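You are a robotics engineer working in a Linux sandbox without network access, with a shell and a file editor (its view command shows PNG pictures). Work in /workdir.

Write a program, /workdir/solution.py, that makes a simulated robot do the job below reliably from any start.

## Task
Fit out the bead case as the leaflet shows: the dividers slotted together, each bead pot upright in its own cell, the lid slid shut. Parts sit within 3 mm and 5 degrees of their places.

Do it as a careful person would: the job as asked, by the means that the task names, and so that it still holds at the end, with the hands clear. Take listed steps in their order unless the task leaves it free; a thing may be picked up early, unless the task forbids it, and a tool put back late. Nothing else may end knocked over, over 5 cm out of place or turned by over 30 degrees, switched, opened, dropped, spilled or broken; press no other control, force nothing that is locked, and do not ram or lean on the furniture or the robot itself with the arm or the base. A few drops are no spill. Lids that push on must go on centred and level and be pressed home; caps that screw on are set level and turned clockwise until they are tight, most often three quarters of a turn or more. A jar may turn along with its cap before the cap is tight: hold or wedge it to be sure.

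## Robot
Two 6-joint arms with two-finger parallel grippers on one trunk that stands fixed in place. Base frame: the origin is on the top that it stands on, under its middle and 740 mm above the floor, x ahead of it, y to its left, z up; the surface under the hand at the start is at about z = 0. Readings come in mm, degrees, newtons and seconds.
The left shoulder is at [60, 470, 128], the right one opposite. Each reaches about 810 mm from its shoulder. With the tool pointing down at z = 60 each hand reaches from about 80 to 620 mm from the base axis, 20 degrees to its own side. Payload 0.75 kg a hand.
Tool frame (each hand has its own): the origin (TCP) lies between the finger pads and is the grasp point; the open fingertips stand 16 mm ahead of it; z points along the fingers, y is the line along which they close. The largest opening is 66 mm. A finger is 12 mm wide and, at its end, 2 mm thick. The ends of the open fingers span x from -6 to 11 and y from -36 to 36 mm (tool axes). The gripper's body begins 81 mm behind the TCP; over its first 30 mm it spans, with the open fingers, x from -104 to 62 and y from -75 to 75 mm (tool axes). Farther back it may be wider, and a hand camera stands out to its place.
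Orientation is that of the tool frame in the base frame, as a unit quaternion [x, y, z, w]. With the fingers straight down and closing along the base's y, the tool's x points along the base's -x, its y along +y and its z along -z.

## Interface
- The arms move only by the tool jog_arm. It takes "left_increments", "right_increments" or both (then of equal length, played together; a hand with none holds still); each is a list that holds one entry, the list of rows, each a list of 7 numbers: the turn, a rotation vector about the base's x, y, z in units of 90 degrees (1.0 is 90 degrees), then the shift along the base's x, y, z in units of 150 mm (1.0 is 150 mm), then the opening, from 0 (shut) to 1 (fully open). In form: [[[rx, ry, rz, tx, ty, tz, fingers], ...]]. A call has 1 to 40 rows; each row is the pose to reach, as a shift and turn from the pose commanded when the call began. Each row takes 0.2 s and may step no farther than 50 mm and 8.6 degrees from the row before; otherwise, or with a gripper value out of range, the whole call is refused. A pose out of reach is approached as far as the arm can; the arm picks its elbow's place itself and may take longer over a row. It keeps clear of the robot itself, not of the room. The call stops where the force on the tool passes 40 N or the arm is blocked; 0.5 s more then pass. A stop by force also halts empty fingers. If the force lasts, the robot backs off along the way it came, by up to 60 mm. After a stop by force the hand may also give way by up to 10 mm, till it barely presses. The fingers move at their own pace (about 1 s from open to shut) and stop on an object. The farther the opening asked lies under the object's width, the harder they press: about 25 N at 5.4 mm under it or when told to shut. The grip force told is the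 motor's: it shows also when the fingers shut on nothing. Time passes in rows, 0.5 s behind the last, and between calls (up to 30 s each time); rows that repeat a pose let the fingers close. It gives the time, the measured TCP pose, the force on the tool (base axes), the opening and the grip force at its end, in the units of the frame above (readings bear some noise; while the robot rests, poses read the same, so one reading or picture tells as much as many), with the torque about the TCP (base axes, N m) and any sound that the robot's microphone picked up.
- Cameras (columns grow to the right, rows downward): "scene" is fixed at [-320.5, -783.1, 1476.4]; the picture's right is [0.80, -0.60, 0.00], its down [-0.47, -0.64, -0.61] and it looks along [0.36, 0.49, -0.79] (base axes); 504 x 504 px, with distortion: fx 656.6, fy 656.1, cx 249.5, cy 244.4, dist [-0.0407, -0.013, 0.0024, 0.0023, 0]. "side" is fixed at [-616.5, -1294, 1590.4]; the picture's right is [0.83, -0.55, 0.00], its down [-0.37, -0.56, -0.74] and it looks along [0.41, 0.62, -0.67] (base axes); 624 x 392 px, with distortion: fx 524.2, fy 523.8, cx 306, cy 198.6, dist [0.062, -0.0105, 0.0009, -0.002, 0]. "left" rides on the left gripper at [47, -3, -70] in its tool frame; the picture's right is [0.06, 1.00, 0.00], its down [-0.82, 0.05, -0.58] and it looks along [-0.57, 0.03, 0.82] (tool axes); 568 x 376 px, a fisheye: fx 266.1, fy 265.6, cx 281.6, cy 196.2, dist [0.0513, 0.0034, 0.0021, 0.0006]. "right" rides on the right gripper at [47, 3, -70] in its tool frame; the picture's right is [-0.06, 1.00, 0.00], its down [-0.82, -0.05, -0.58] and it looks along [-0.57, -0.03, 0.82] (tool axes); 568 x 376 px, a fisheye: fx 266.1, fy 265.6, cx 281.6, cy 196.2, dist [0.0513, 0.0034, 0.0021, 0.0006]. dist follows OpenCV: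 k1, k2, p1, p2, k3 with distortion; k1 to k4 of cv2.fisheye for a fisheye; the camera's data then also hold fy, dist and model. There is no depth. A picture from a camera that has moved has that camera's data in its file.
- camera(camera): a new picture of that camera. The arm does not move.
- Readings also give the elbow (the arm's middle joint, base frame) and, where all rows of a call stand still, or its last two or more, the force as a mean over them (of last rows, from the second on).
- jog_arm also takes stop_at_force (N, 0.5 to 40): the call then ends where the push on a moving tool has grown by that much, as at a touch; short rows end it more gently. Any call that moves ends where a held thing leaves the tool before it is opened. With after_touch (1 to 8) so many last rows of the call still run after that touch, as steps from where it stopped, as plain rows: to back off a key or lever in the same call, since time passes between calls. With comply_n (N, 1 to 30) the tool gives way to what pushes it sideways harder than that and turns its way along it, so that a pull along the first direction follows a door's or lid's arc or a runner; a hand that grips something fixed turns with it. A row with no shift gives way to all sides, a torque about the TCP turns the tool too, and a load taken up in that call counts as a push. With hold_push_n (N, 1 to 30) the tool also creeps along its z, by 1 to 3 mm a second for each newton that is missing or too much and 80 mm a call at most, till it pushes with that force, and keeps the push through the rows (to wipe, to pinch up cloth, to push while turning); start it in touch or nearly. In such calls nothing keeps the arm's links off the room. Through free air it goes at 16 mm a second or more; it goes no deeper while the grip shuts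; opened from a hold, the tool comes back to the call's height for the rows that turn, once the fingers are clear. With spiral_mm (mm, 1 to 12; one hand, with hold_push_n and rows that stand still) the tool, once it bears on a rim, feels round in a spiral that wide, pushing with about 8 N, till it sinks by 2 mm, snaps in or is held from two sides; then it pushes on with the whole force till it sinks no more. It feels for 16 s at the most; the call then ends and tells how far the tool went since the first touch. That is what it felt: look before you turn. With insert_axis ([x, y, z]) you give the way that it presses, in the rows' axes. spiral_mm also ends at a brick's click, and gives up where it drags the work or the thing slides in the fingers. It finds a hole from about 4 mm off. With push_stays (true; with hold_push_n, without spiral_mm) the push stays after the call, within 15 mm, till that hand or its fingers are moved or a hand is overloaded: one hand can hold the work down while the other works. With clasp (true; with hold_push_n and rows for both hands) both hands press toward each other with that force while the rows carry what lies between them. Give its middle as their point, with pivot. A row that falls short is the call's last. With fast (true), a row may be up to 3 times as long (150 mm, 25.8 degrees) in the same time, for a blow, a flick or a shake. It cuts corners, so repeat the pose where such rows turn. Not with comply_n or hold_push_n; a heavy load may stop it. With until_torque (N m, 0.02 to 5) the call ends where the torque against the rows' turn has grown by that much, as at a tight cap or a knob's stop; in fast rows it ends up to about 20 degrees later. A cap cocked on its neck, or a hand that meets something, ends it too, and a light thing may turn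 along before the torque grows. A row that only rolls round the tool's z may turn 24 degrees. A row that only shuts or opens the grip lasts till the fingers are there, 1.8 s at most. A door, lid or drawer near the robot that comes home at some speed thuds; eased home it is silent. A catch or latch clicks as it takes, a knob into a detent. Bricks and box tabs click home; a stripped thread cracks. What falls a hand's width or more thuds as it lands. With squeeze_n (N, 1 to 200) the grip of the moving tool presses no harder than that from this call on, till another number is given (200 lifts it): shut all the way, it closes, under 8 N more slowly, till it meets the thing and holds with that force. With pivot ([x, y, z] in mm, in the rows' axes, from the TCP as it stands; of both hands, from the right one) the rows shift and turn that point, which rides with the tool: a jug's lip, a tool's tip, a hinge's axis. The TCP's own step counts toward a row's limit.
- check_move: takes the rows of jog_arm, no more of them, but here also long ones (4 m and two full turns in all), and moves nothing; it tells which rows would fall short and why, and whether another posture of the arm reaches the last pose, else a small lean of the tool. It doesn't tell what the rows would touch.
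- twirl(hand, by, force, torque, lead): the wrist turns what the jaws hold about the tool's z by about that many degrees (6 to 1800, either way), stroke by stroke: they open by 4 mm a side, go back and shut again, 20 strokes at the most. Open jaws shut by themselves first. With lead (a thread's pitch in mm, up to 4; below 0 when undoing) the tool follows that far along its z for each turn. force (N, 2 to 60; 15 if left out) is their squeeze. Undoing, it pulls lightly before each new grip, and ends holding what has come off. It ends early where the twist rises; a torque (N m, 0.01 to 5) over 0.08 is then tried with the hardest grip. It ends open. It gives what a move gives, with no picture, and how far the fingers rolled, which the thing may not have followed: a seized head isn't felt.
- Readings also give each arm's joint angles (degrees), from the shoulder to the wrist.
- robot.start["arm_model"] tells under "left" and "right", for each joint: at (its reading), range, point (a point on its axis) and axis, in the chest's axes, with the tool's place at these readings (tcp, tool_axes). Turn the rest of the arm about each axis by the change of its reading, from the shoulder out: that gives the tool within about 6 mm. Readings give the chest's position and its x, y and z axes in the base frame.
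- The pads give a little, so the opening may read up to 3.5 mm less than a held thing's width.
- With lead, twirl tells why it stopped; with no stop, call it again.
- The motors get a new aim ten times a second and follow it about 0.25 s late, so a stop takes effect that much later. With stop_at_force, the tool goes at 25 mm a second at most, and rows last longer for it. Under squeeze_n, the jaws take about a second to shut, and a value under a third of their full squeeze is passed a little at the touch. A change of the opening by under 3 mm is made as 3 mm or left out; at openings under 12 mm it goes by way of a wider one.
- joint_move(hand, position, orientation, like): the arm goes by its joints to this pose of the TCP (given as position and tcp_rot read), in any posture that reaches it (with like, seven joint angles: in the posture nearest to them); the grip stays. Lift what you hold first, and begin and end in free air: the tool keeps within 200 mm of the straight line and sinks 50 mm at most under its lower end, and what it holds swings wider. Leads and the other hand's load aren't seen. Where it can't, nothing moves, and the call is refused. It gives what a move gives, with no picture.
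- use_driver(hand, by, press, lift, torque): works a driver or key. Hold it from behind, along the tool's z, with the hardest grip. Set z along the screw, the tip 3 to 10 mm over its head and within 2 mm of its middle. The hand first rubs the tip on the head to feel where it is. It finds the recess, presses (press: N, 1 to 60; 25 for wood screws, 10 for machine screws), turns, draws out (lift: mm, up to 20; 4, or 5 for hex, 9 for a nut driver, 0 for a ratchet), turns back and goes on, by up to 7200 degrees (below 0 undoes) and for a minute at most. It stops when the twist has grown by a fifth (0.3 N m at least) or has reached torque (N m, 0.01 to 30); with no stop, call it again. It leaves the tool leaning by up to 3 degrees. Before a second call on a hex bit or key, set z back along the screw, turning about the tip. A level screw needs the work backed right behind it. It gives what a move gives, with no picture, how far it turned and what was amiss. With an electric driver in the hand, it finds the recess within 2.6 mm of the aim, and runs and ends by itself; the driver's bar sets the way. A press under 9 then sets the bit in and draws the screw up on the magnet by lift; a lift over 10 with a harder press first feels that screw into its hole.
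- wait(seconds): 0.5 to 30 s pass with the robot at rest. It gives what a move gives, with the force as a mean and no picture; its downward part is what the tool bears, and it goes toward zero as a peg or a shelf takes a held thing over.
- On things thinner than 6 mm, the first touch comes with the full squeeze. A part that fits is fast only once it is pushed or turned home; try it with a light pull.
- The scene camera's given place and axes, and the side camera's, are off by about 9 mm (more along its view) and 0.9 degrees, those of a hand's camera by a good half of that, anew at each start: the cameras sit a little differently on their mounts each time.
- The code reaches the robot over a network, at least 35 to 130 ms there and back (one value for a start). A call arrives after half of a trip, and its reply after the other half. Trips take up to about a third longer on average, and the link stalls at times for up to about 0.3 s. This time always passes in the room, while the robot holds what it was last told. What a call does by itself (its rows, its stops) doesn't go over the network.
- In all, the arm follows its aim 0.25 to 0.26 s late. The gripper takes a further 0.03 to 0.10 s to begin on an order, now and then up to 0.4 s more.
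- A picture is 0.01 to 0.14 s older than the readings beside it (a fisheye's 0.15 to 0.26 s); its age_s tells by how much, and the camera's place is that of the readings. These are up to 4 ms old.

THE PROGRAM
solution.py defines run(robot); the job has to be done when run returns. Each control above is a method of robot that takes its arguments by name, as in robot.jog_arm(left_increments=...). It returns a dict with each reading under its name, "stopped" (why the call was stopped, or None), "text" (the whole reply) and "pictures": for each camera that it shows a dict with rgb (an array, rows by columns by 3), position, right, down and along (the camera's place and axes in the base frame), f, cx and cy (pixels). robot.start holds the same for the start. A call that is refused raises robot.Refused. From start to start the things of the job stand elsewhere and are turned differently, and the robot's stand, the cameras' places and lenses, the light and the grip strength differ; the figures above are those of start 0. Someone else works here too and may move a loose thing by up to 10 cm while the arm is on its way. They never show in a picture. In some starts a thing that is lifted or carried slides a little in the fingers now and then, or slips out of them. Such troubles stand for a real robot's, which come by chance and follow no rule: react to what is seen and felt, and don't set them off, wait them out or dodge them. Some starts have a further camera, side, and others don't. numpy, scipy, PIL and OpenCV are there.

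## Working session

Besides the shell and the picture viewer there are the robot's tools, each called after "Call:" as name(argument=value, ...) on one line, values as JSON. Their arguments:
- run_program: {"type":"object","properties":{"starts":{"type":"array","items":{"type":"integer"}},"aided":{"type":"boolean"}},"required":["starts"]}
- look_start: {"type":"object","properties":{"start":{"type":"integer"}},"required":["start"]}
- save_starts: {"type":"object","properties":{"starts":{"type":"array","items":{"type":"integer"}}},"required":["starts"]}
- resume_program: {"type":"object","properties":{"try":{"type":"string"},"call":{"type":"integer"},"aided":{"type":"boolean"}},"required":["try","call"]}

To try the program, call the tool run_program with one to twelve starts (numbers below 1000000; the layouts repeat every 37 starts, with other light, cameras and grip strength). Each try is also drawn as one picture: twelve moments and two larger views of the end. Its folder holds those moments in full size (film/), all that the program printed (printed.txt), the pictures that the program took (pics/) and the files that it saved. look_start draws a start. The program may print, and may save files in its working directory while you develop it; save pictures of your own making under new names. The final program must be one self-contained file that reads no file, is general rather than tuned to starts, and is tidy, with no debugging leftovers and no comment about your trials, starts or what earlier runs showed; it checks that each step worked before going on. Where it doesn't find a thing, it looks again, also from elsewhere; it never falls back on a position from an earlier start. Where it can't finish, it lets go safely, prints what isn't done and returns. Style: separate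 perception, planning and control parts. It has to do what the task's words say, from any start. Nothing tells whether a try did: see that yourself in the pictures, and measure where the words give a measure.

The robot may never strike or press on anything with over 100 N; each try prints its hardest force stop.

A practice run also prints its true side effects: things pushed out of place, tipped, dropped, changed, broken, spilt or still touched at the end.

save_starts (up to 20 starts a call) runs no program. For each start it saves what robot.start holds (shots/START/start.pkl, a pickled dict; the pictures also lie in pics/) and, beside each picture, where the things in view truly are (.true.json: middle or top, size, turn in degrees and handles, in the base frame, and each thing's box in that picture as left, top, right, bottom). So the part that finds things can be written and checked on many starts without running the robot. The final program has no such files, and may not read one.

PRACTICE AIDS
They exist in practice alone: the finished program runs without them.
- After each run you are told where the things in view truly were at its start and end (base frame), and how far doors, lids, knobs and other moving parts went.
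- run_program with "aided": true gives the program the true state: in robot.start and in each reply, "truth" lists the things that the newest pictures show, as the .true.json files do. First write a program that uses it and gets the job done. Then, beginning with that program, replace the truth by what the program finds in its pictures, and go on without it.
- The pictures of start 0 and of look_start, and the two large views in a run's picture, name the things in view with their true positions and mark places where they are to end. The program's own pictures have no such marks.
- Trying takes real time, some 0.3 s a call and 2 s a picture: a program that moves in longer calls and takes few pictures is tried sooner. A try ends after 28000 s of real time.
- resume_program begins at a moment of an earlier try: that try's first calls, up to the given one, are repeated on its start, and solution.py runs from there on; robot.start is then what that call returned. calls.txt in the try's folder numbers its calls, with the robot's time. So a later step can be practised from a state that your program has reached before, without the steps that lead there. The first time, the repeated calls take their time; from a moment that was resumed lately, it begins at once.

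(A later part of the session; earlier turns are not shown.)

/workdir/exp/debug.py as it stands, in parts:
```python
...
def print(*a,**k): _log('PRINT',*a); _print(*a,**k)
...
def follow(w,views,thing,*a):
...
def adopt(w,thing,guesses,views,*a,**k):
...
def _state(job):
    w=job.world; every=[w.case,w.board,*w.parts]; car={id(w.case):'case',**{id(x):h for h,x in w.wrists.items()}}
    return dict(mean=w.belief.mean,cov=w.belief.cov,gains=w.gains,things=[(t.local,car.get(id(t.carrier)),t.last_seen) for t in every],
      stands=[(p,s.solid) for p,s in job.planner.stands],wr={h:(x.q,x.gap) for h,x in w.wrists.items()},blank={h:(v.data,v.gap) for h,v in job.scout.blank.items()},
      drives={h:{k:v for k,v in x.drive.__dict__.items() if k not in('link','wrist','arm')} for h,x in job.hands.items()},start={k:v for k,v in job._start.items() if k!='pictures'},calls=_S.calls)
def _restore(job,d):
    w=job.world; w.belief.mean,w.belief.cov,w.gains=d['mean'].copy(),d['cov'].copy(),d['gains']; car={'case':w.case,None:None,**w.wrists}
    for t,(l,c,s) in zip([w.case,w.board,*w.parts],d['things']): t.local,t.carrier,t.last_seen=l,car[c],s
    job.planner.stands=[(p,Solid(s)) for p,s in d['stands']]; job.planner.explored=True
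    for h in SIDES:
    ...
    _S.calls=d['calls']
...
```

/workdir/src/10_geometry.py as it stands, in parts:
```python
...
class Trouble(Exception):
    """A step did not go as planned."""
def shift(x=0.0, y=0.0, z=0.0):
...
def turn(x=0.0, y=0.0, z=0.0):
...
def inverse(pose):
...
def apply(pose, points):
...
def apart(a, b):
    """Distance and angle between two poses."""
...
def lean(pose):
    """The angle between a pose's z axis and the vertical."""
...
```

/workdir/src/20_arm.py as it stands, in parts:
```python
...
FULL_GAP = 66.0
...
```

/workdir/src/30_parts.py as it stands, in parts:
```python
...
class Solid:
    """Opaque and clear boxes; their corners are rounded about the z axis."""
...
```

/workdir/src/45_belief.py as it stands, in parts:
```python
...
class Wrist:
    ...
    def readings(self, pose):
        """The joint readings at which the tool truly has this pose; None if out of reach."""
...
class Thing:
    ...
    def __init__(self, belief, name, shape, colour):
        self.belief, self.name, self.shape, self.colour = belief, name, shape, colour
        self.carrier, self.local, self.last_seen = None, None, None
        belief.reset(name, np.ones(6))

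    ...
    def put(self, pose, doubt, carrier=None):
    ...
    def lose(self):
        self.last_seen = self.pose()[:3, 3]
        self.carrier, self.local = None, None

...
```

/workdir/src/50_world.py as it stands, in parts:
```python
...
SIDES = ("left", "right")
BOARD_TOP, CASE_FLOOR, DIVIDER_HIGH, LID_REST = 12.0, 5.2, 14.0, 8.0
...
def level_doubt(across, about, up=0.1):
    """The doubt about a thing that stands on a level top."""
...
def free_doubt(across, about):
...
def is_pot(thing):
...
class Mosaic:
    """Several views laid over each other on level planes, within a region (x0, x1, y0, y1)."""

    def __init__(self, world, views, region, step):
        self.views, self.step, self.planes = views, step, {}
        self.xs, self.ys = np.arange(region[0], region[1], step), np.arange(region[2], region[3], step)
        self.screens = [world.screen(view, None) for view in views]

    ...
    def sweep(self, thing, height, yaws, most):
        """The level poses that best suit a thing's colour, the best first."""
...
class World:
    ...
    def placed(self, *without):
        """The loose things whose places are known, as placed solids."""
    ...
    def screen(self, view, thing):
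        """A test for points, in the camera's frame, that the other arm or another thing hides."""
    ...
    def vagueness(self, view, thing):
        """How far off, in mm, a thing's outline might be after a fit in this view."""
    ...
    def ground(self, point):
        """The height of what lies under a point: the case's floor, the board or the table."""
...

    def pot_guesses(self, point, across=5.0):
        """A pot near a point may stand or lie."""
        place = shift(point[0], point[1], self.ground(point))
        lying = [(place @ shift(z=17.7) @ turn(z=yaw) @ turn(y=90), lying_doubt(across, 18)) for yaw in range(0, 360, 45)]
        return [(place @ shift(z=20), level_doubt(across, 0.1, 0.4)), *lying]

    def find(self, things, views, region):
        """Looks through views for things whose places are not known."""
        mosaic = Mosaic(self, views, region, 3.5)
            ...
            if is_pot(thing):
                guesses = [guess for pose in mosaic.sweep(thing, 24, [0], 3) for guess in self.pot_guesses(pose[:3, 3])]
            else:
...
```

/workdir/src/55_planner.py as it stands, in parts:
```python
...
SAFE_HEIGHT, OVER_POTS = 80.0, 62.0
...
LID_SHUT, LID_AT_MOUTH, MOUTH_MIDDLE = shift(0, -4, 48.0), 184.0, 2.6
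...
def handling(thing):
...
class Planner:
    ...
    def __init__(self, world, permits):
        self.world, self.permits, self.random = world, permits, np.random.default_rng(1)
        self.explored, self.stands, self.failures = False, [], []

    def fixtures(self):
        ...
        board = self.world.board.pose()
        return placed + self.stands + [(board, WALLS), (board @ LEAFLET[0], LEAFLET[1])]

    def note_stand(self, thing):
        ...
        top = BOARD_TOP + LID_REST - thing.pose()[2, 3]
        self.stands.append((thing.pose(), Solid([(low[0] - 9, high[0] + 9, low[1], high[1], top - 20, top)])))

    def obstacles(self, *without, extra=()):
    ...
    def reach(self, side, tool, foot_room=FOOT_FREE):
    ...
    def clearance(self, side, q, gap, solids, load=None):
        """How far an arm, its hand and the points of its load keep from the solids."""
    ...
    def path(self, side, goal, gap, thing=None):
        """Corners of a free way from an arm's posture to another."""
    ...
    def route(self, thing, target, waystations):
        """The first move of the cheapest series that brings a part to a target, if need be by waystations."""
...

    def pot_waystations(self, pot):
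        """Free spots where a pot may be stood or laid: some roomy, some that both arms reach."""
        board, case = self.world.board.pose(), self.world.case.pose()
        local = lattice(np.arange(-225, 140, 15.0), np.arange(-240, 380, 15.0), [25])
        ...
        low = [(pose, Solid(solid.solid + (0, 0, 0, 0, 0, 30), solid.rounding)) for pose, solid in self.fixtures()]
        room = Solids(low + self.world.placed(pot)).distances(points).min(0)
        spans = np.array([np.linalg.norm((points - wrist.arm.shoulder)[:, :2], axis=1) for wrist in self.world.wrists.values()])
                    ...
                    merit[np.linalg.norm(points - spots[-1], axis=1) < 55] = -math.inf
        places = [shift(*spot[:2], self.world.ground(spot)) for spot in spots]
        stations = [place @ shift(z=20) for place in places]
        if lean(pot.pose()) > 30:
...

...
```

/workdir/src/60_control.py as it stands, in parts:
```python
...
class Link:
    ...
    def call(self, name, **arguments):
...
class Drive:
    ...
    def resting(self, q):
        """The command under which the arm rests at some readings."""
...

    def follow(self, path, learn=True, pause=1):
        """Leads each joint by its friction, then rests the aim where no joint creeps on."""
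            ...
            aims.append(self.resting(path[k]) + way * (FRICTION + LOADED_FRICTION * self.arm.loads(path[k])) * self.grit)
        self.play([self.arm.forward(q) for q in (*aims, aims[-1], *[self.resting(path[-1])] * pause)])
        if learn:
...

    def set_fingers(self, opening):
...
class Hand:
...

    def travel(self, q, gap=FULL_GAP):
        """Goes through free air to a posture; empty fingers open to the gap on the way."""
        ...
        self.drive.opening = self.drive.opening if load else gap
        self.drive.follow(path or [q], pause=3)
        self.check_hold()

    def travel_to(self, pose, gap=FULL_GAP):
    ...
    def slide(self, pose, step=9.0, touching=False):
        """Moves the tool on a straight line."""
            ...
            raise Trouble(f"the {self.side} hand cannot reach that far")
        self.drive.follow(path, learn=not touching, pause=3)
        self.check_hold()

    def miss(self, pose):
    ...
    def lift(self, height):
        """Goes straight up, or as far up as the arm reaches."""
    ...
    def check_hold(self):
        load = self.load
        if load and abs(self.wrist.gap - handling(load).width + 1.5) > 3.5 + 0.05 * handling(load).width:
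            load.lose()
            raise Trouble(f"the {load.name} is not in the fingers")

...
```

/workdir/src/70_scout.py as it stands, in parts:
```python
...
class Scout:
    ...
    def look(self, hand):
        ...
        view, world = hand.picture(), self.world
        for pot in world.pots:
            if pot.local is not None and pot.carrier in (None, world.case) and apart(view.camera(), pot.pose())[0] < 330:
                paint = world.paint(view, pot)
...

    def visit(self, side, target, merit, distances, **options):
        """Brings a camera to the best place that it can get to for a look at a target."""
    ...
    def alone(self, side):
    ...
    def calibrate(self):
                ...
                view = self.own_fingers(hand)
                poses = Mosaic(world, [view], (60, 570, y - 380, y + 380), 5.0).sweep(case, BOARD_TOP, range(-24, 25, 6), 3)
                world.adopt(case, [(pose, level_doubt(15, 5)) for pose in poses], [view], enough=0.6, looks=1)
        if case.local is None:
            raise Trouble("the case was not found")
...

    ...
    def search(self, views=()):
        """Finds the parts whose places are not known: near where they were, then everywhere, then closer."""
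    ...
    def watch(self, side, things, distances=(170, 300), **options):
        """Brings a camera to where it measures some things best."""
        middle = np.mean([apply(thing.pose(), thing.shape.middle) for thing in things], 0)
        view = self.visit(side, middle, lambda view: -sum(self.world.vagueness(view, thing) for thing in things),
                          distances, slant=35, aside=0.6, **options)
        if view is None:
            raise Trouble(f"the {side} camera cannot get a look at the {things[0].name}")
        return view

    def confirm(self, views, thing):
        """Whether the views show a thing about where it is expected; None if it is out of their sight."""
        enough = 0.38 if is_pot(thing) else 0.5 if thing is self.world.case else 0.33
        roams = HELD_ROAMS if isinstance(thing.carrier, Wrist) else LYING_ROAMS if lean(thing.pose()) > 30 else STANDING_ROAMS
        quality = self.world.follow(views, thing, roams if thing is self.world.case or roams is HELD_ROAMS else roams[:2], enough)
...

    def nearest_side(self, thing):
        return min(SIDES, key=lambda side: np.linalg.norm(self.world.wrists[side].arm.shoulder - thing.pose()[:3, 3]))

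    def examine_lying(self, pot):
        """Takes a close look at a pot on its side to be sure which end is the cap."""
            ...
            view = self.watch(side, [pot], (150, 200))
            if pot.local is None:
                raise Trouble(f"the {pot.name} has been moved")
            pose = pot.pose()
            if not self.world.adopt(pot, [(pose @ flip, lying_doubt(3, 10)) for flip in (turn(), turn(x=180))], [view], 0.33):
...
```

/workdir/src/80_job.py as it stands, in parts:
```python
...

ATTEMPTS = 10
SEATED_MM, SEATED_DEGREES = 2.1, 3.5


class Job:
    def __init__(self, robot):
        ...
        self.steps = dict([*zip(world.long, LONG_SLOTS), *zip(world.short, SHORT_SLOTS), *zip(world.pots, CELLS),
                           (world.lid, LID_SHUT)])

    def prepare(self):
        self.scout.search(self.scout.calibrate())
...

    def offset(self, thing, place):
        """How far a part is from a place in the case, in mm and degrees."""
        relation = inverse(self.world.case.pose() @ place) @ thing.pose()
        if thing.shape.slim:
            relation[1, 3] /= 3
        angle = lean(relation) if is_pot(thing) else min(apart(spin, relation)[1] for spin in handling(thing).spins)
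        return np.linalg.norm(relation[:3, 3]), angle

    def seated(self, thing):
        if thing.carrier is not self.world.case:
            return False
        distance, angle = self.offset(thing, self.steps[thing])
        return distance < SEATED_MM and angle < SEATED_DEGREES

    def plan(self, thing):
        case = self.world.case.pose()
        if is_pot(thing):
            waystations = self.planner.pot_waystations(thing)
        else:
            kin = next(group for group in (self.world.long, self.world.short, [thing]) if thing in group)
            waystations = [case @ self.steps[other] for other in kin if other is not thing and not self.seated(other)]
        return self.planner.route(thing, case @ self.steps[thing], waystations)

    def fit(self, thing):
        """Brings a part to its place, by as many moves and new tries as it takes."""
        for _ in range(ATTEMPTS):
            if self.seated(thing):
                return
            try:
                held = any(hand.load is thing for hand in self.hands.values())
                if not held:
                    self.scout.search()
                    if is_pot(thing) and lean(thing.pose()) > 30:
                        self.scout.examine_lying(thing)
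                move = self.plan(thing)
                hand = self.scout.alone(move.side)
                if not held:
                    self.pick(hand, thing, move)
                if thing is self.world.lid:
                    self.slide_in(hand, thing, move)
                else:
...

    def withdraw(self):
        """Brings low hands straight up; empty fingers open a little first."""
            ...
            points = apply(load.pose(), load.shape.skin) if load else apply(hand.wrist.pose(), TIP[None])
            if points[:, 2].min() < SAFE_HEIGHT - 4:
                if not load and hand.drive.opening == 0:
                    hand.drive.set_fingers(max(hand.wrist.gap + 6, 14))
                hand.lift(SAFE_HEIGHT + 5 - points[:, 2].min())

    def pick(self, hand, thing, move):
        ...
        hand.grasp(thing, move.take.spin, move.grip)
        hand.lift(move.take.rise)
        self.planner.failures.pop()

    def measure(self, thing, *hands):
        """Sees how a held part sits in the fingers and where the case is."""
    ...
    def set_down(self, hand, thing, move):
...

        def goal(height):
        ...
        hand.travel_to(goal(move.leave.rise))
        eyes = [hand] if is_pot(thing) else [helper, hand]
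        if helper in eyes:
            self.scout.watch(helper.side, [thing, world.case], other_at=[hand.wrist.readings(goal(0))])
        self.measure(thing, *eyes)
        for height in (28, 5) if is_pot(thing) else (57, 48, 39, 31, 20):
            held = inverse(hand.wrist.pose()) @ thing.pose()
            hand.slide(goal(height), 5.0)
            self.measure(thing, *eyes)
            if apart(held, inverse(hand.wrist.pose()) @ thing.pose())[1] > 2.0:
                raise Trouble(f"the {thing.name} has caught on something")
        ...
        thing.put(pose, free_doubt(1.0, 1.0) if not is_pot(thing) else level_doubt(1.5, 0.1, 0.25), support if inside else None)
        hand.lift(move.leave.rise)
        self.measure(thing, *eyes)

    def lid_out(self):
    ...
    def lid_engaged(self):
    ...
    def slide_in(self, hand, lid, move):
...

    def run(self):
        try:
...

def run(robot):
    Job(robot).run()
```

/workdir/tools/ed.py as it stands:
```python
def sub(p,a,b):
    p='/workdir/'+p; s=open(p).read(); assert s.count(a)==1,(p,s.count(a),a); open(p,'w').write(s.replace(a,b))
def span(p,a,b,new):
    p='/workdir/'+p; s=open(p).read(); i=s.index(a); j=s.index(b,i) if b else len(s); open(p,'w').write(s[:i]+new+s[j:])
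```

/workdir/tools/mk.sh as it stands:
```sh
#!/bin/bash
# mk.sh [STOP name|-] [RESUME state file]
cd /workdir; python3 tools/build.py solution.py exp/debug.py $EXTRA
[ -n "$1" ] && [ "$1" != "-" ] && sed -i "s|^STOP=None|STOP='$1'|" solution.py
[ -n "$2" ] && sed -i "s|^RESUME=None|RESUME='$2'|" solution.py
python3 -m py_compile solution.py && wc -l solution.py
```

```bash
cd /workdir && python3 - <<'E'
import sys; sys.path.insert(0,'tools')
from ed import *
p='src/60_control.py'
sub(p,'''        self.drive.follow(path or [q], pause=3)
        self.check_hold()
''','''        self.follow(path or [q])
''')
sub(p,'''        self.drive.follow(path, learn=not touching, pause=3)
        self.check_hold()
''','''        self.follow(path, touching)
''')
sub(p,'''    def travel(self, q, gap=FULL_GAP):''','''    def follow(self, path, touching=False):
        try:
            self.drive.follow(path, learn=not touching)
        except Trouble:
            self.link.call("wait", seconds=1.0)
            raise
        finally:
            self.check_hold()

    def travel(self, q, gap=FULL_GAP):''')
sub(p,'''def follow(self, path, learn=True, pause=1):''','''def follow(self, path, learn):''')
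sub(p,'''[self.resting(path[-1])] * pause)''','''[self.resting(path[-1])] * 3)''')
sub(p,'''        if load and abs(self.wrist.gap - handling(load).width + 1.5) > 3.5 + 0.05 * handling(load).width:
''','''        if load and not 0.8 * handling(load).width - 2 < self.wrist.gap < handling(load).width + 3:
''')
p='src/50_world.py'
sub(p,'''    def __init__(self, world, views, region, step):
        self.views, self.step, self.planes = views, step, {}
''','''    def __init__(self, world, views, region, step, screened=True):
        self.views, self.step, self.planes = views, step, {}
''')
sub(p,'''        self.screens = [world.screen(view, None) for view in views]''','''        self.screens = [screened and world.screen(view, None) for view in views]''')
sub(p,'''    def find(self, things, views, region):''','''    def find_case(self, view, x, y):
        """Looks through a view for the case, somewhere about a point."""
        mosaic = Mosaic(self, [view], (x - 260, x + 260, y - 380, y + 380), 5.0, screened=False)
        poses = mosaic.sweep(self.case, BOARD_TOP, range(-30, 31, 6), 3)
        return self.adopt(self.case, [(pose, level_doubt(15, 5)) for pose in poses], [view], enough=0.55, looks=1) > 0

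    def find(self, things, views, region):''')
sub(p,'''        return [(place @ shift(z=20), level_doubt(across, 0.1, 0.4)), *lying]''','''        standing = [(place @ shift(z=20) @ flip, level_doubt(across, 0.1, 0.4)) for flip in (turn(), turn(x=180))]
        return [standing[0], *lying, standing[1]]''')
p='src/70_scout.py'
sub(p,'''                poses = Mosaic(world, [view], (60, 570, y - 380, y + 380), 5.0).sweep(case, BOARD_TOP, range(-24, 25, 6), 3)
                world.adopt(case, [(pose, level_doubt(15, 5)) for pose in poses], [view], enough=0.6, looks=1)
''','''                world.find_case(view, 315, y)
''')
sub(p,'''        view = self.visit(side, middle, lambda view: -sum(self.world.vagueness(view, thing) for thing in things),
                          distances, slant=35, aside=0.6, **options)
        if view is None:
            raise Trouble(f"the {side} camera cannot get a look at the {things[0].name}")
        return view
''','''        return self.visit(side, middle, lambda view: -sum(self.world.vagueness(view, thing) for thing in things),
                          distances, slant=35, aside=0.6, **options)
''')
sub(p,'''        enough = 0.38 if is_pot(thing) else 0.5 if thing is self.world.case else 0.33
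''','''        enough = 0.38 if is_pot(thing) else 0.5 if thing is self.world.case else 0.28
''')
sub(p,'''            if pot.local is None:
                raise Trouble(f"the {pot.name} has been moved")
            pose = pot.pose()''','''            if view is None or pot.local is None:
                raise Trouble(f"the {pot.name} does not show")
            pose = pot.pose()''')
sub(p,'''    def nearest_side(self, thing):''','''    def take_stock(self, things):
        """Looks from above where the case is, and whether those of the things that were put in it are still there."""
        world, case = self.world, self.world.case
        things = [thing for thing in things if thing.carrier is case]
        free = [side for side in SIDES if self.hands[side].load is None]
        for side in sorted(free, key=lambda side: side != self.nearest_side(case)) * 2:
            if len(free) == 2:
                self.alone(side)
            view = self.watch(side, [case, *things], (170, 240))
            if view and (self.confirm([view], case) or world.find_case(view, *case.pose()[:2, 3])):
                for thing in things:
                    if thing.local is not None and self.confirm([view], thing) is False and is_pot(thing):
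                        thing.lose()
                return
        raise Trouble("the case does not show")

    def nearest_side(self, thing):''')
p='src/55_planner.py'
sub(p,'''        self.explored, self.stands, self.failures = False, [], []''','''        self.explored, self.stands, self.failures = False, {}, []''')
sub(p,'''placed + self.stands + [''','''placed + list(self.stands.values()) + [''')
sub(p,'''        self.stands.append((thing.pose(), Solid([(low[0] - 9, high[0] + 9, low[1], high[1], top - 20, top)])))''',
'''        self.stands[thing] = thing.pose(), Solid([(low[0] - 9, high[0] + 9, low[1], high[1], top - 20, top)])''')
span(p,'    def pot_waystations','        board, case = self.world','''    def free_places(self, thing):
        """Free places on the board or the table: some roomy, some that both arms reach."""
''')
sub(p,'''self.world.placed(pot)).distances''','''self.world.placed(thing)).distances''')
sub(p,'''        places = [shift(*spot[:2], self.world.ground(spot)) for spot in spots]
        stations =''','''        return [shift(*spot[:2], self.world.ground(spot)) for spot in spots]

    def pot_waystations(self, pot):
        """Poses in which a pot may be stood or laid."""
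        places = self.free_places(pot)
        stations =''')
p='src/80_job.py'
span(p,'ATTEMPTS = 10','class Job','''ATTEMPTS = 10
SEATED_MM, SEATED_DEGREES = 1.8, 3.5


''')
span(p,'    def offset(self','    def withdraw(self)','''    def offset(self, thing, place):
        """How far a part is from a place in the case, in mm and degrees."""
        relation = inverse(self.world.case.pose() @ place) @ thing.pose()
        if thing.shape.slim and abs(relation[1, 3]) < 5:
            relation[1, 3] = 0
        angle = lean(relation) if is_pot(thing) else min(apart(spin, relation)[1] for spin in handling(thing).spins)
        return np.linalg.norm(relation[:3, 3]), angle

    def seated(self, thing):
        """Whether a part sits in its place; the bar eases a little with each time that it was set there."""
        if thing.carrier is not self.world.case:
            return False
        distance, angle = self.offset(thing, self.steps[thing])
        return distance < min(SEATED_MM + 0.2 * self.settings[thing], 2.7) and angle < SEATED_DEGREES

    def plan(self, thing):
        case = self.world.case.pose()
        if is_pot(thing):
            waystations = self.planner.pot_waystations(thing)
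        else:
            kin = next(group for group in (self.world.long, self.world.short, [thing]) if thing in group)
            waystations = [case @ self.steps[other] for other in kin if other is not thing and not self.seated(other)]
            waystations += [self.planner.stands[thing][0]] * (thing.shape.slim and thing.carrier is not None)
        return self.planner.route(thing, case @ self.steps[thing], waystations)

    def fit(self, thing):
        """Brings a part to its place, by as many moves and new tries as it takes."""
        upset = False
        for _ in range(ATTEMPTS):
            if self.seated(thing):
                return
            try:
                if upset:
                    self.withdraw()
                    self.scout.take_stock([thing, *self.world.pots])
                upset = False
                if not self.seated(thing):
                    self.move(thing)
            except Trouble as trouble:
                print(f"Trying the {thing.name} again:", trouble)
                upset = True
        if not self.seated(thing):
            raise Trouble(f"the {thing.name} cannot be brought to its place")

    def move(self, thing):
        """Brings a part to its place or one move nearer to it."""
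        held = isinstance(thing.carrier, Wrist)
        if not held:
            self.scout.search()
            if is_pot(thing) and 30 < lean(thing.pose()) < 150:
                self.scout.examine_lying(thing)
        move = self.plan(thing)
        hand = self.scout.alone(move.side)
        if not held:
            self.pick(hand, thing, move)
        if thing is self.world.lid:
            self.slide_in(hand, thing, move)
        else:
            self.set_down(hand, thing, move)

''')
sub(p,'''                           (world.lid, LID_SHUT)])
''','''                           (world.lid, LID_SHUT)])
        self.settings = dict.fromkeys(self.steps, -1)
''')
sub(p,'''            if points[:, 2].min() < SAFE_HEIGHT - 4:
                if not load and hand.drive.opening == 0:
                    hand.drive.set_fingers(max(hand.wrist.gap + 6, 14))
''','''            if not load and hand.drive.opening == 0:
                hand.drive.set_fingers(max(hand.wrist.gap + 6, 14))
            if points[:, 2].min() < SAFE_HEIGHT - 4 and not (load is self.world.lid and self.lid_engaged()):
''')
sub(p,'''        hand.lift(move.take.rise)
        self.planner.failures.pop()''','''        if not (thing is self.world.lid and self.lid_engaged()):
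            hand.lift(move.take.rise)
        self.planner.failures.pop()''')
sub(p,'''        eyes = [hand] if is_pot(thing) else [helper, hand]
        if helper in eyes:
            self.scout.watch(helper.side, [thing, world.case], other_at=[hand.wrist.readings(goal(0))])
        self.measure(thing, *eyes)
''','''        eyes = [hand]
        if not is_pot(thing) and self.scout.watch(helper.side, [thing, world.case], other_at=[hand.wrist.readings(goal(0))]):
            eyes = [helper, hand]
        self.measure(thing, *eyes)
        if np.greater(apart(move.grip, inverse(thing.pose()) @ hand.wrist.pose()), (4, 5)).any():
            raise Trouble(f"the {thing.name} sits otherwise in the fingers than planned")
''')
sub(p,'''inverse(hand.wrist.pose()) @ thing.pose())[1] > 2.0:''','''inverse(hand.wrist.pose()) @ thing.pose())[1] > (4.0 if is_pot(thing) else 2.0):''')
sub(p,'''        hand.lift(move.leave.rise)
        self.measure(thing, *eyes)
''','''        self.settings[thing] += inside
        hand.lift(move.leave.rise)
        self.measure(thing, *eyes)
''')
span(p,'    def run(self)','def run(robot)','''    def let_go(self, hand):
        """Lays a held part down at a free place; a lid in its grooves stays there."""
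        load, tool, solids = hand.load, hand.wrist.pose(), self.planner.obstacles(hand.load)
        points = apply(load.pose(), load.shape.skin)
        foot = (*points[:, :2].mean(0), points[:, 2].min() - 1)
        places = [] if load is self.world.lid and self.lid_engaged() else self.planner.free_places(load)
        poses = [shift(*place[:3, 3] - foot) @ tool for place in places]
        rooms = [(self.planner.clearance(hand.side, q, hand.wrist.gap, solids, apply(inverse(tool), points)), k)
                 for k, pose in enumerate(poses) if (q := self.planner.reach(hand.side, pose)) is not None]
        if rooms:
            hand.travel_to(shift(z=SAFE_HEIGHT) @ poses[max(rooms)[1]])
            hand.slide(poses[max(rooms)[1]], touching=True)
        hand.drive.set_fingers(hand.wrist.gap + 10)
        load.put(load.pose(), free_doubt(2, 2))

    def clear_away(self):
        """Leaves both hands empty and out of the way, as far as that can be done."""
        steps = [self.withdraw, *(functools.partial(self.let_go, hand) for hand in self.hands.values() if hand.load),
                 self.withdraw, *(hand.park for hand in self.hands.values())]
        for step in steps:
            try:
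                step()
            except Trouble as trouble:
                print("While clearing away:", trouble)

    def run(self):
        world = self.world
        try:
            self.prepare()
            for group in (world.long + world.short, world.pots, [world.lid]):
                for _ in range(3):
                    if not all(map(self.seated, group)):
                        for thing in group:
                            self.fit(thing)
                        self.scout.take_stock(group)
        except Trouble as trouble:
            print("Giving up:", trouble)
        self.clear_away()
        undone = [thing.name for thing in self.steps if not self.seated(thing)]
        print("Not done: " + ", ".join(undone) if undone else "Done.")


''')
p='exp/debug.py'
sub(p,'''stands=[(p,s.solid) for p,s in job.planner.stands]''','''stands=[(p,s.solid) for p,s in job.planner.stands.values()]''')
sub(p,'''job.planner.stands=[(p,Solid(s)) for p,s in d['stands']]''','''job.planner.stands={t:(p,Solid(s)) for t,(p,s) in zip(w.parts,d['stands'])}''')
E
grep -n "def move" src/*.py; tools/mk.sh
```

```text
src/55_planner.py:236:        def moves(a, b):
src/80_job.py:69:    def move(self, thing):
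2198 solution.py
```

```bash
cd /workdir && python3 - <<'E'
import sys; sys.path.insert(0,'tools')
from ed import *
sub('src/80_job.py','''self.scout.take_stock([thing, *self.world.pots])''','''self.scout.take_stock(self.world.pots if is_pot(thing) else [thing])''')
sub('src/70_scout.py','''        for pot in world.pots:
            if pot.local is not None and pot''','''        for pot in world.pots if world.lid.carrier is None else ():
            if pot.local is not None and pot''')
p='src/50_world.py'
sub(p,'''    def pot_guesses(self, point, across=5.0):
        """A pot near a point may stand or lie."""''','''    def pot_guesses(self, pot, point, across=5.0):
        """A pot near a point may stand or lie; one that fell may also stand on its cap."""''')
sub(p,'''        return [standing[0], *lying, standing[1]]''','''        return [standing[0], *lying] + standing[1:] * pot.fell''')
sub(p,'''self.pot_guesses(pose[:3, 3])''','''self.pot_guesses(thing, pose[:3, 3])''')
p='src/45_belief.py'
sub(p,'''        self.carrier, self.local, self.last_seen = None, None, None
''','''        self.carrier, self.local, self.last_seen, self.fell = None, None, None, False
''')
sub(p,'''        self.last_seen = self.pose()[:3, 3]
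''','''        self.last_seen, self.fell = self.pose()[:3, 3], self.fell or isinstance(self.carrier, Wrist)
''')
E
tools/mk.sh
```

```text
2198 solution.py
```

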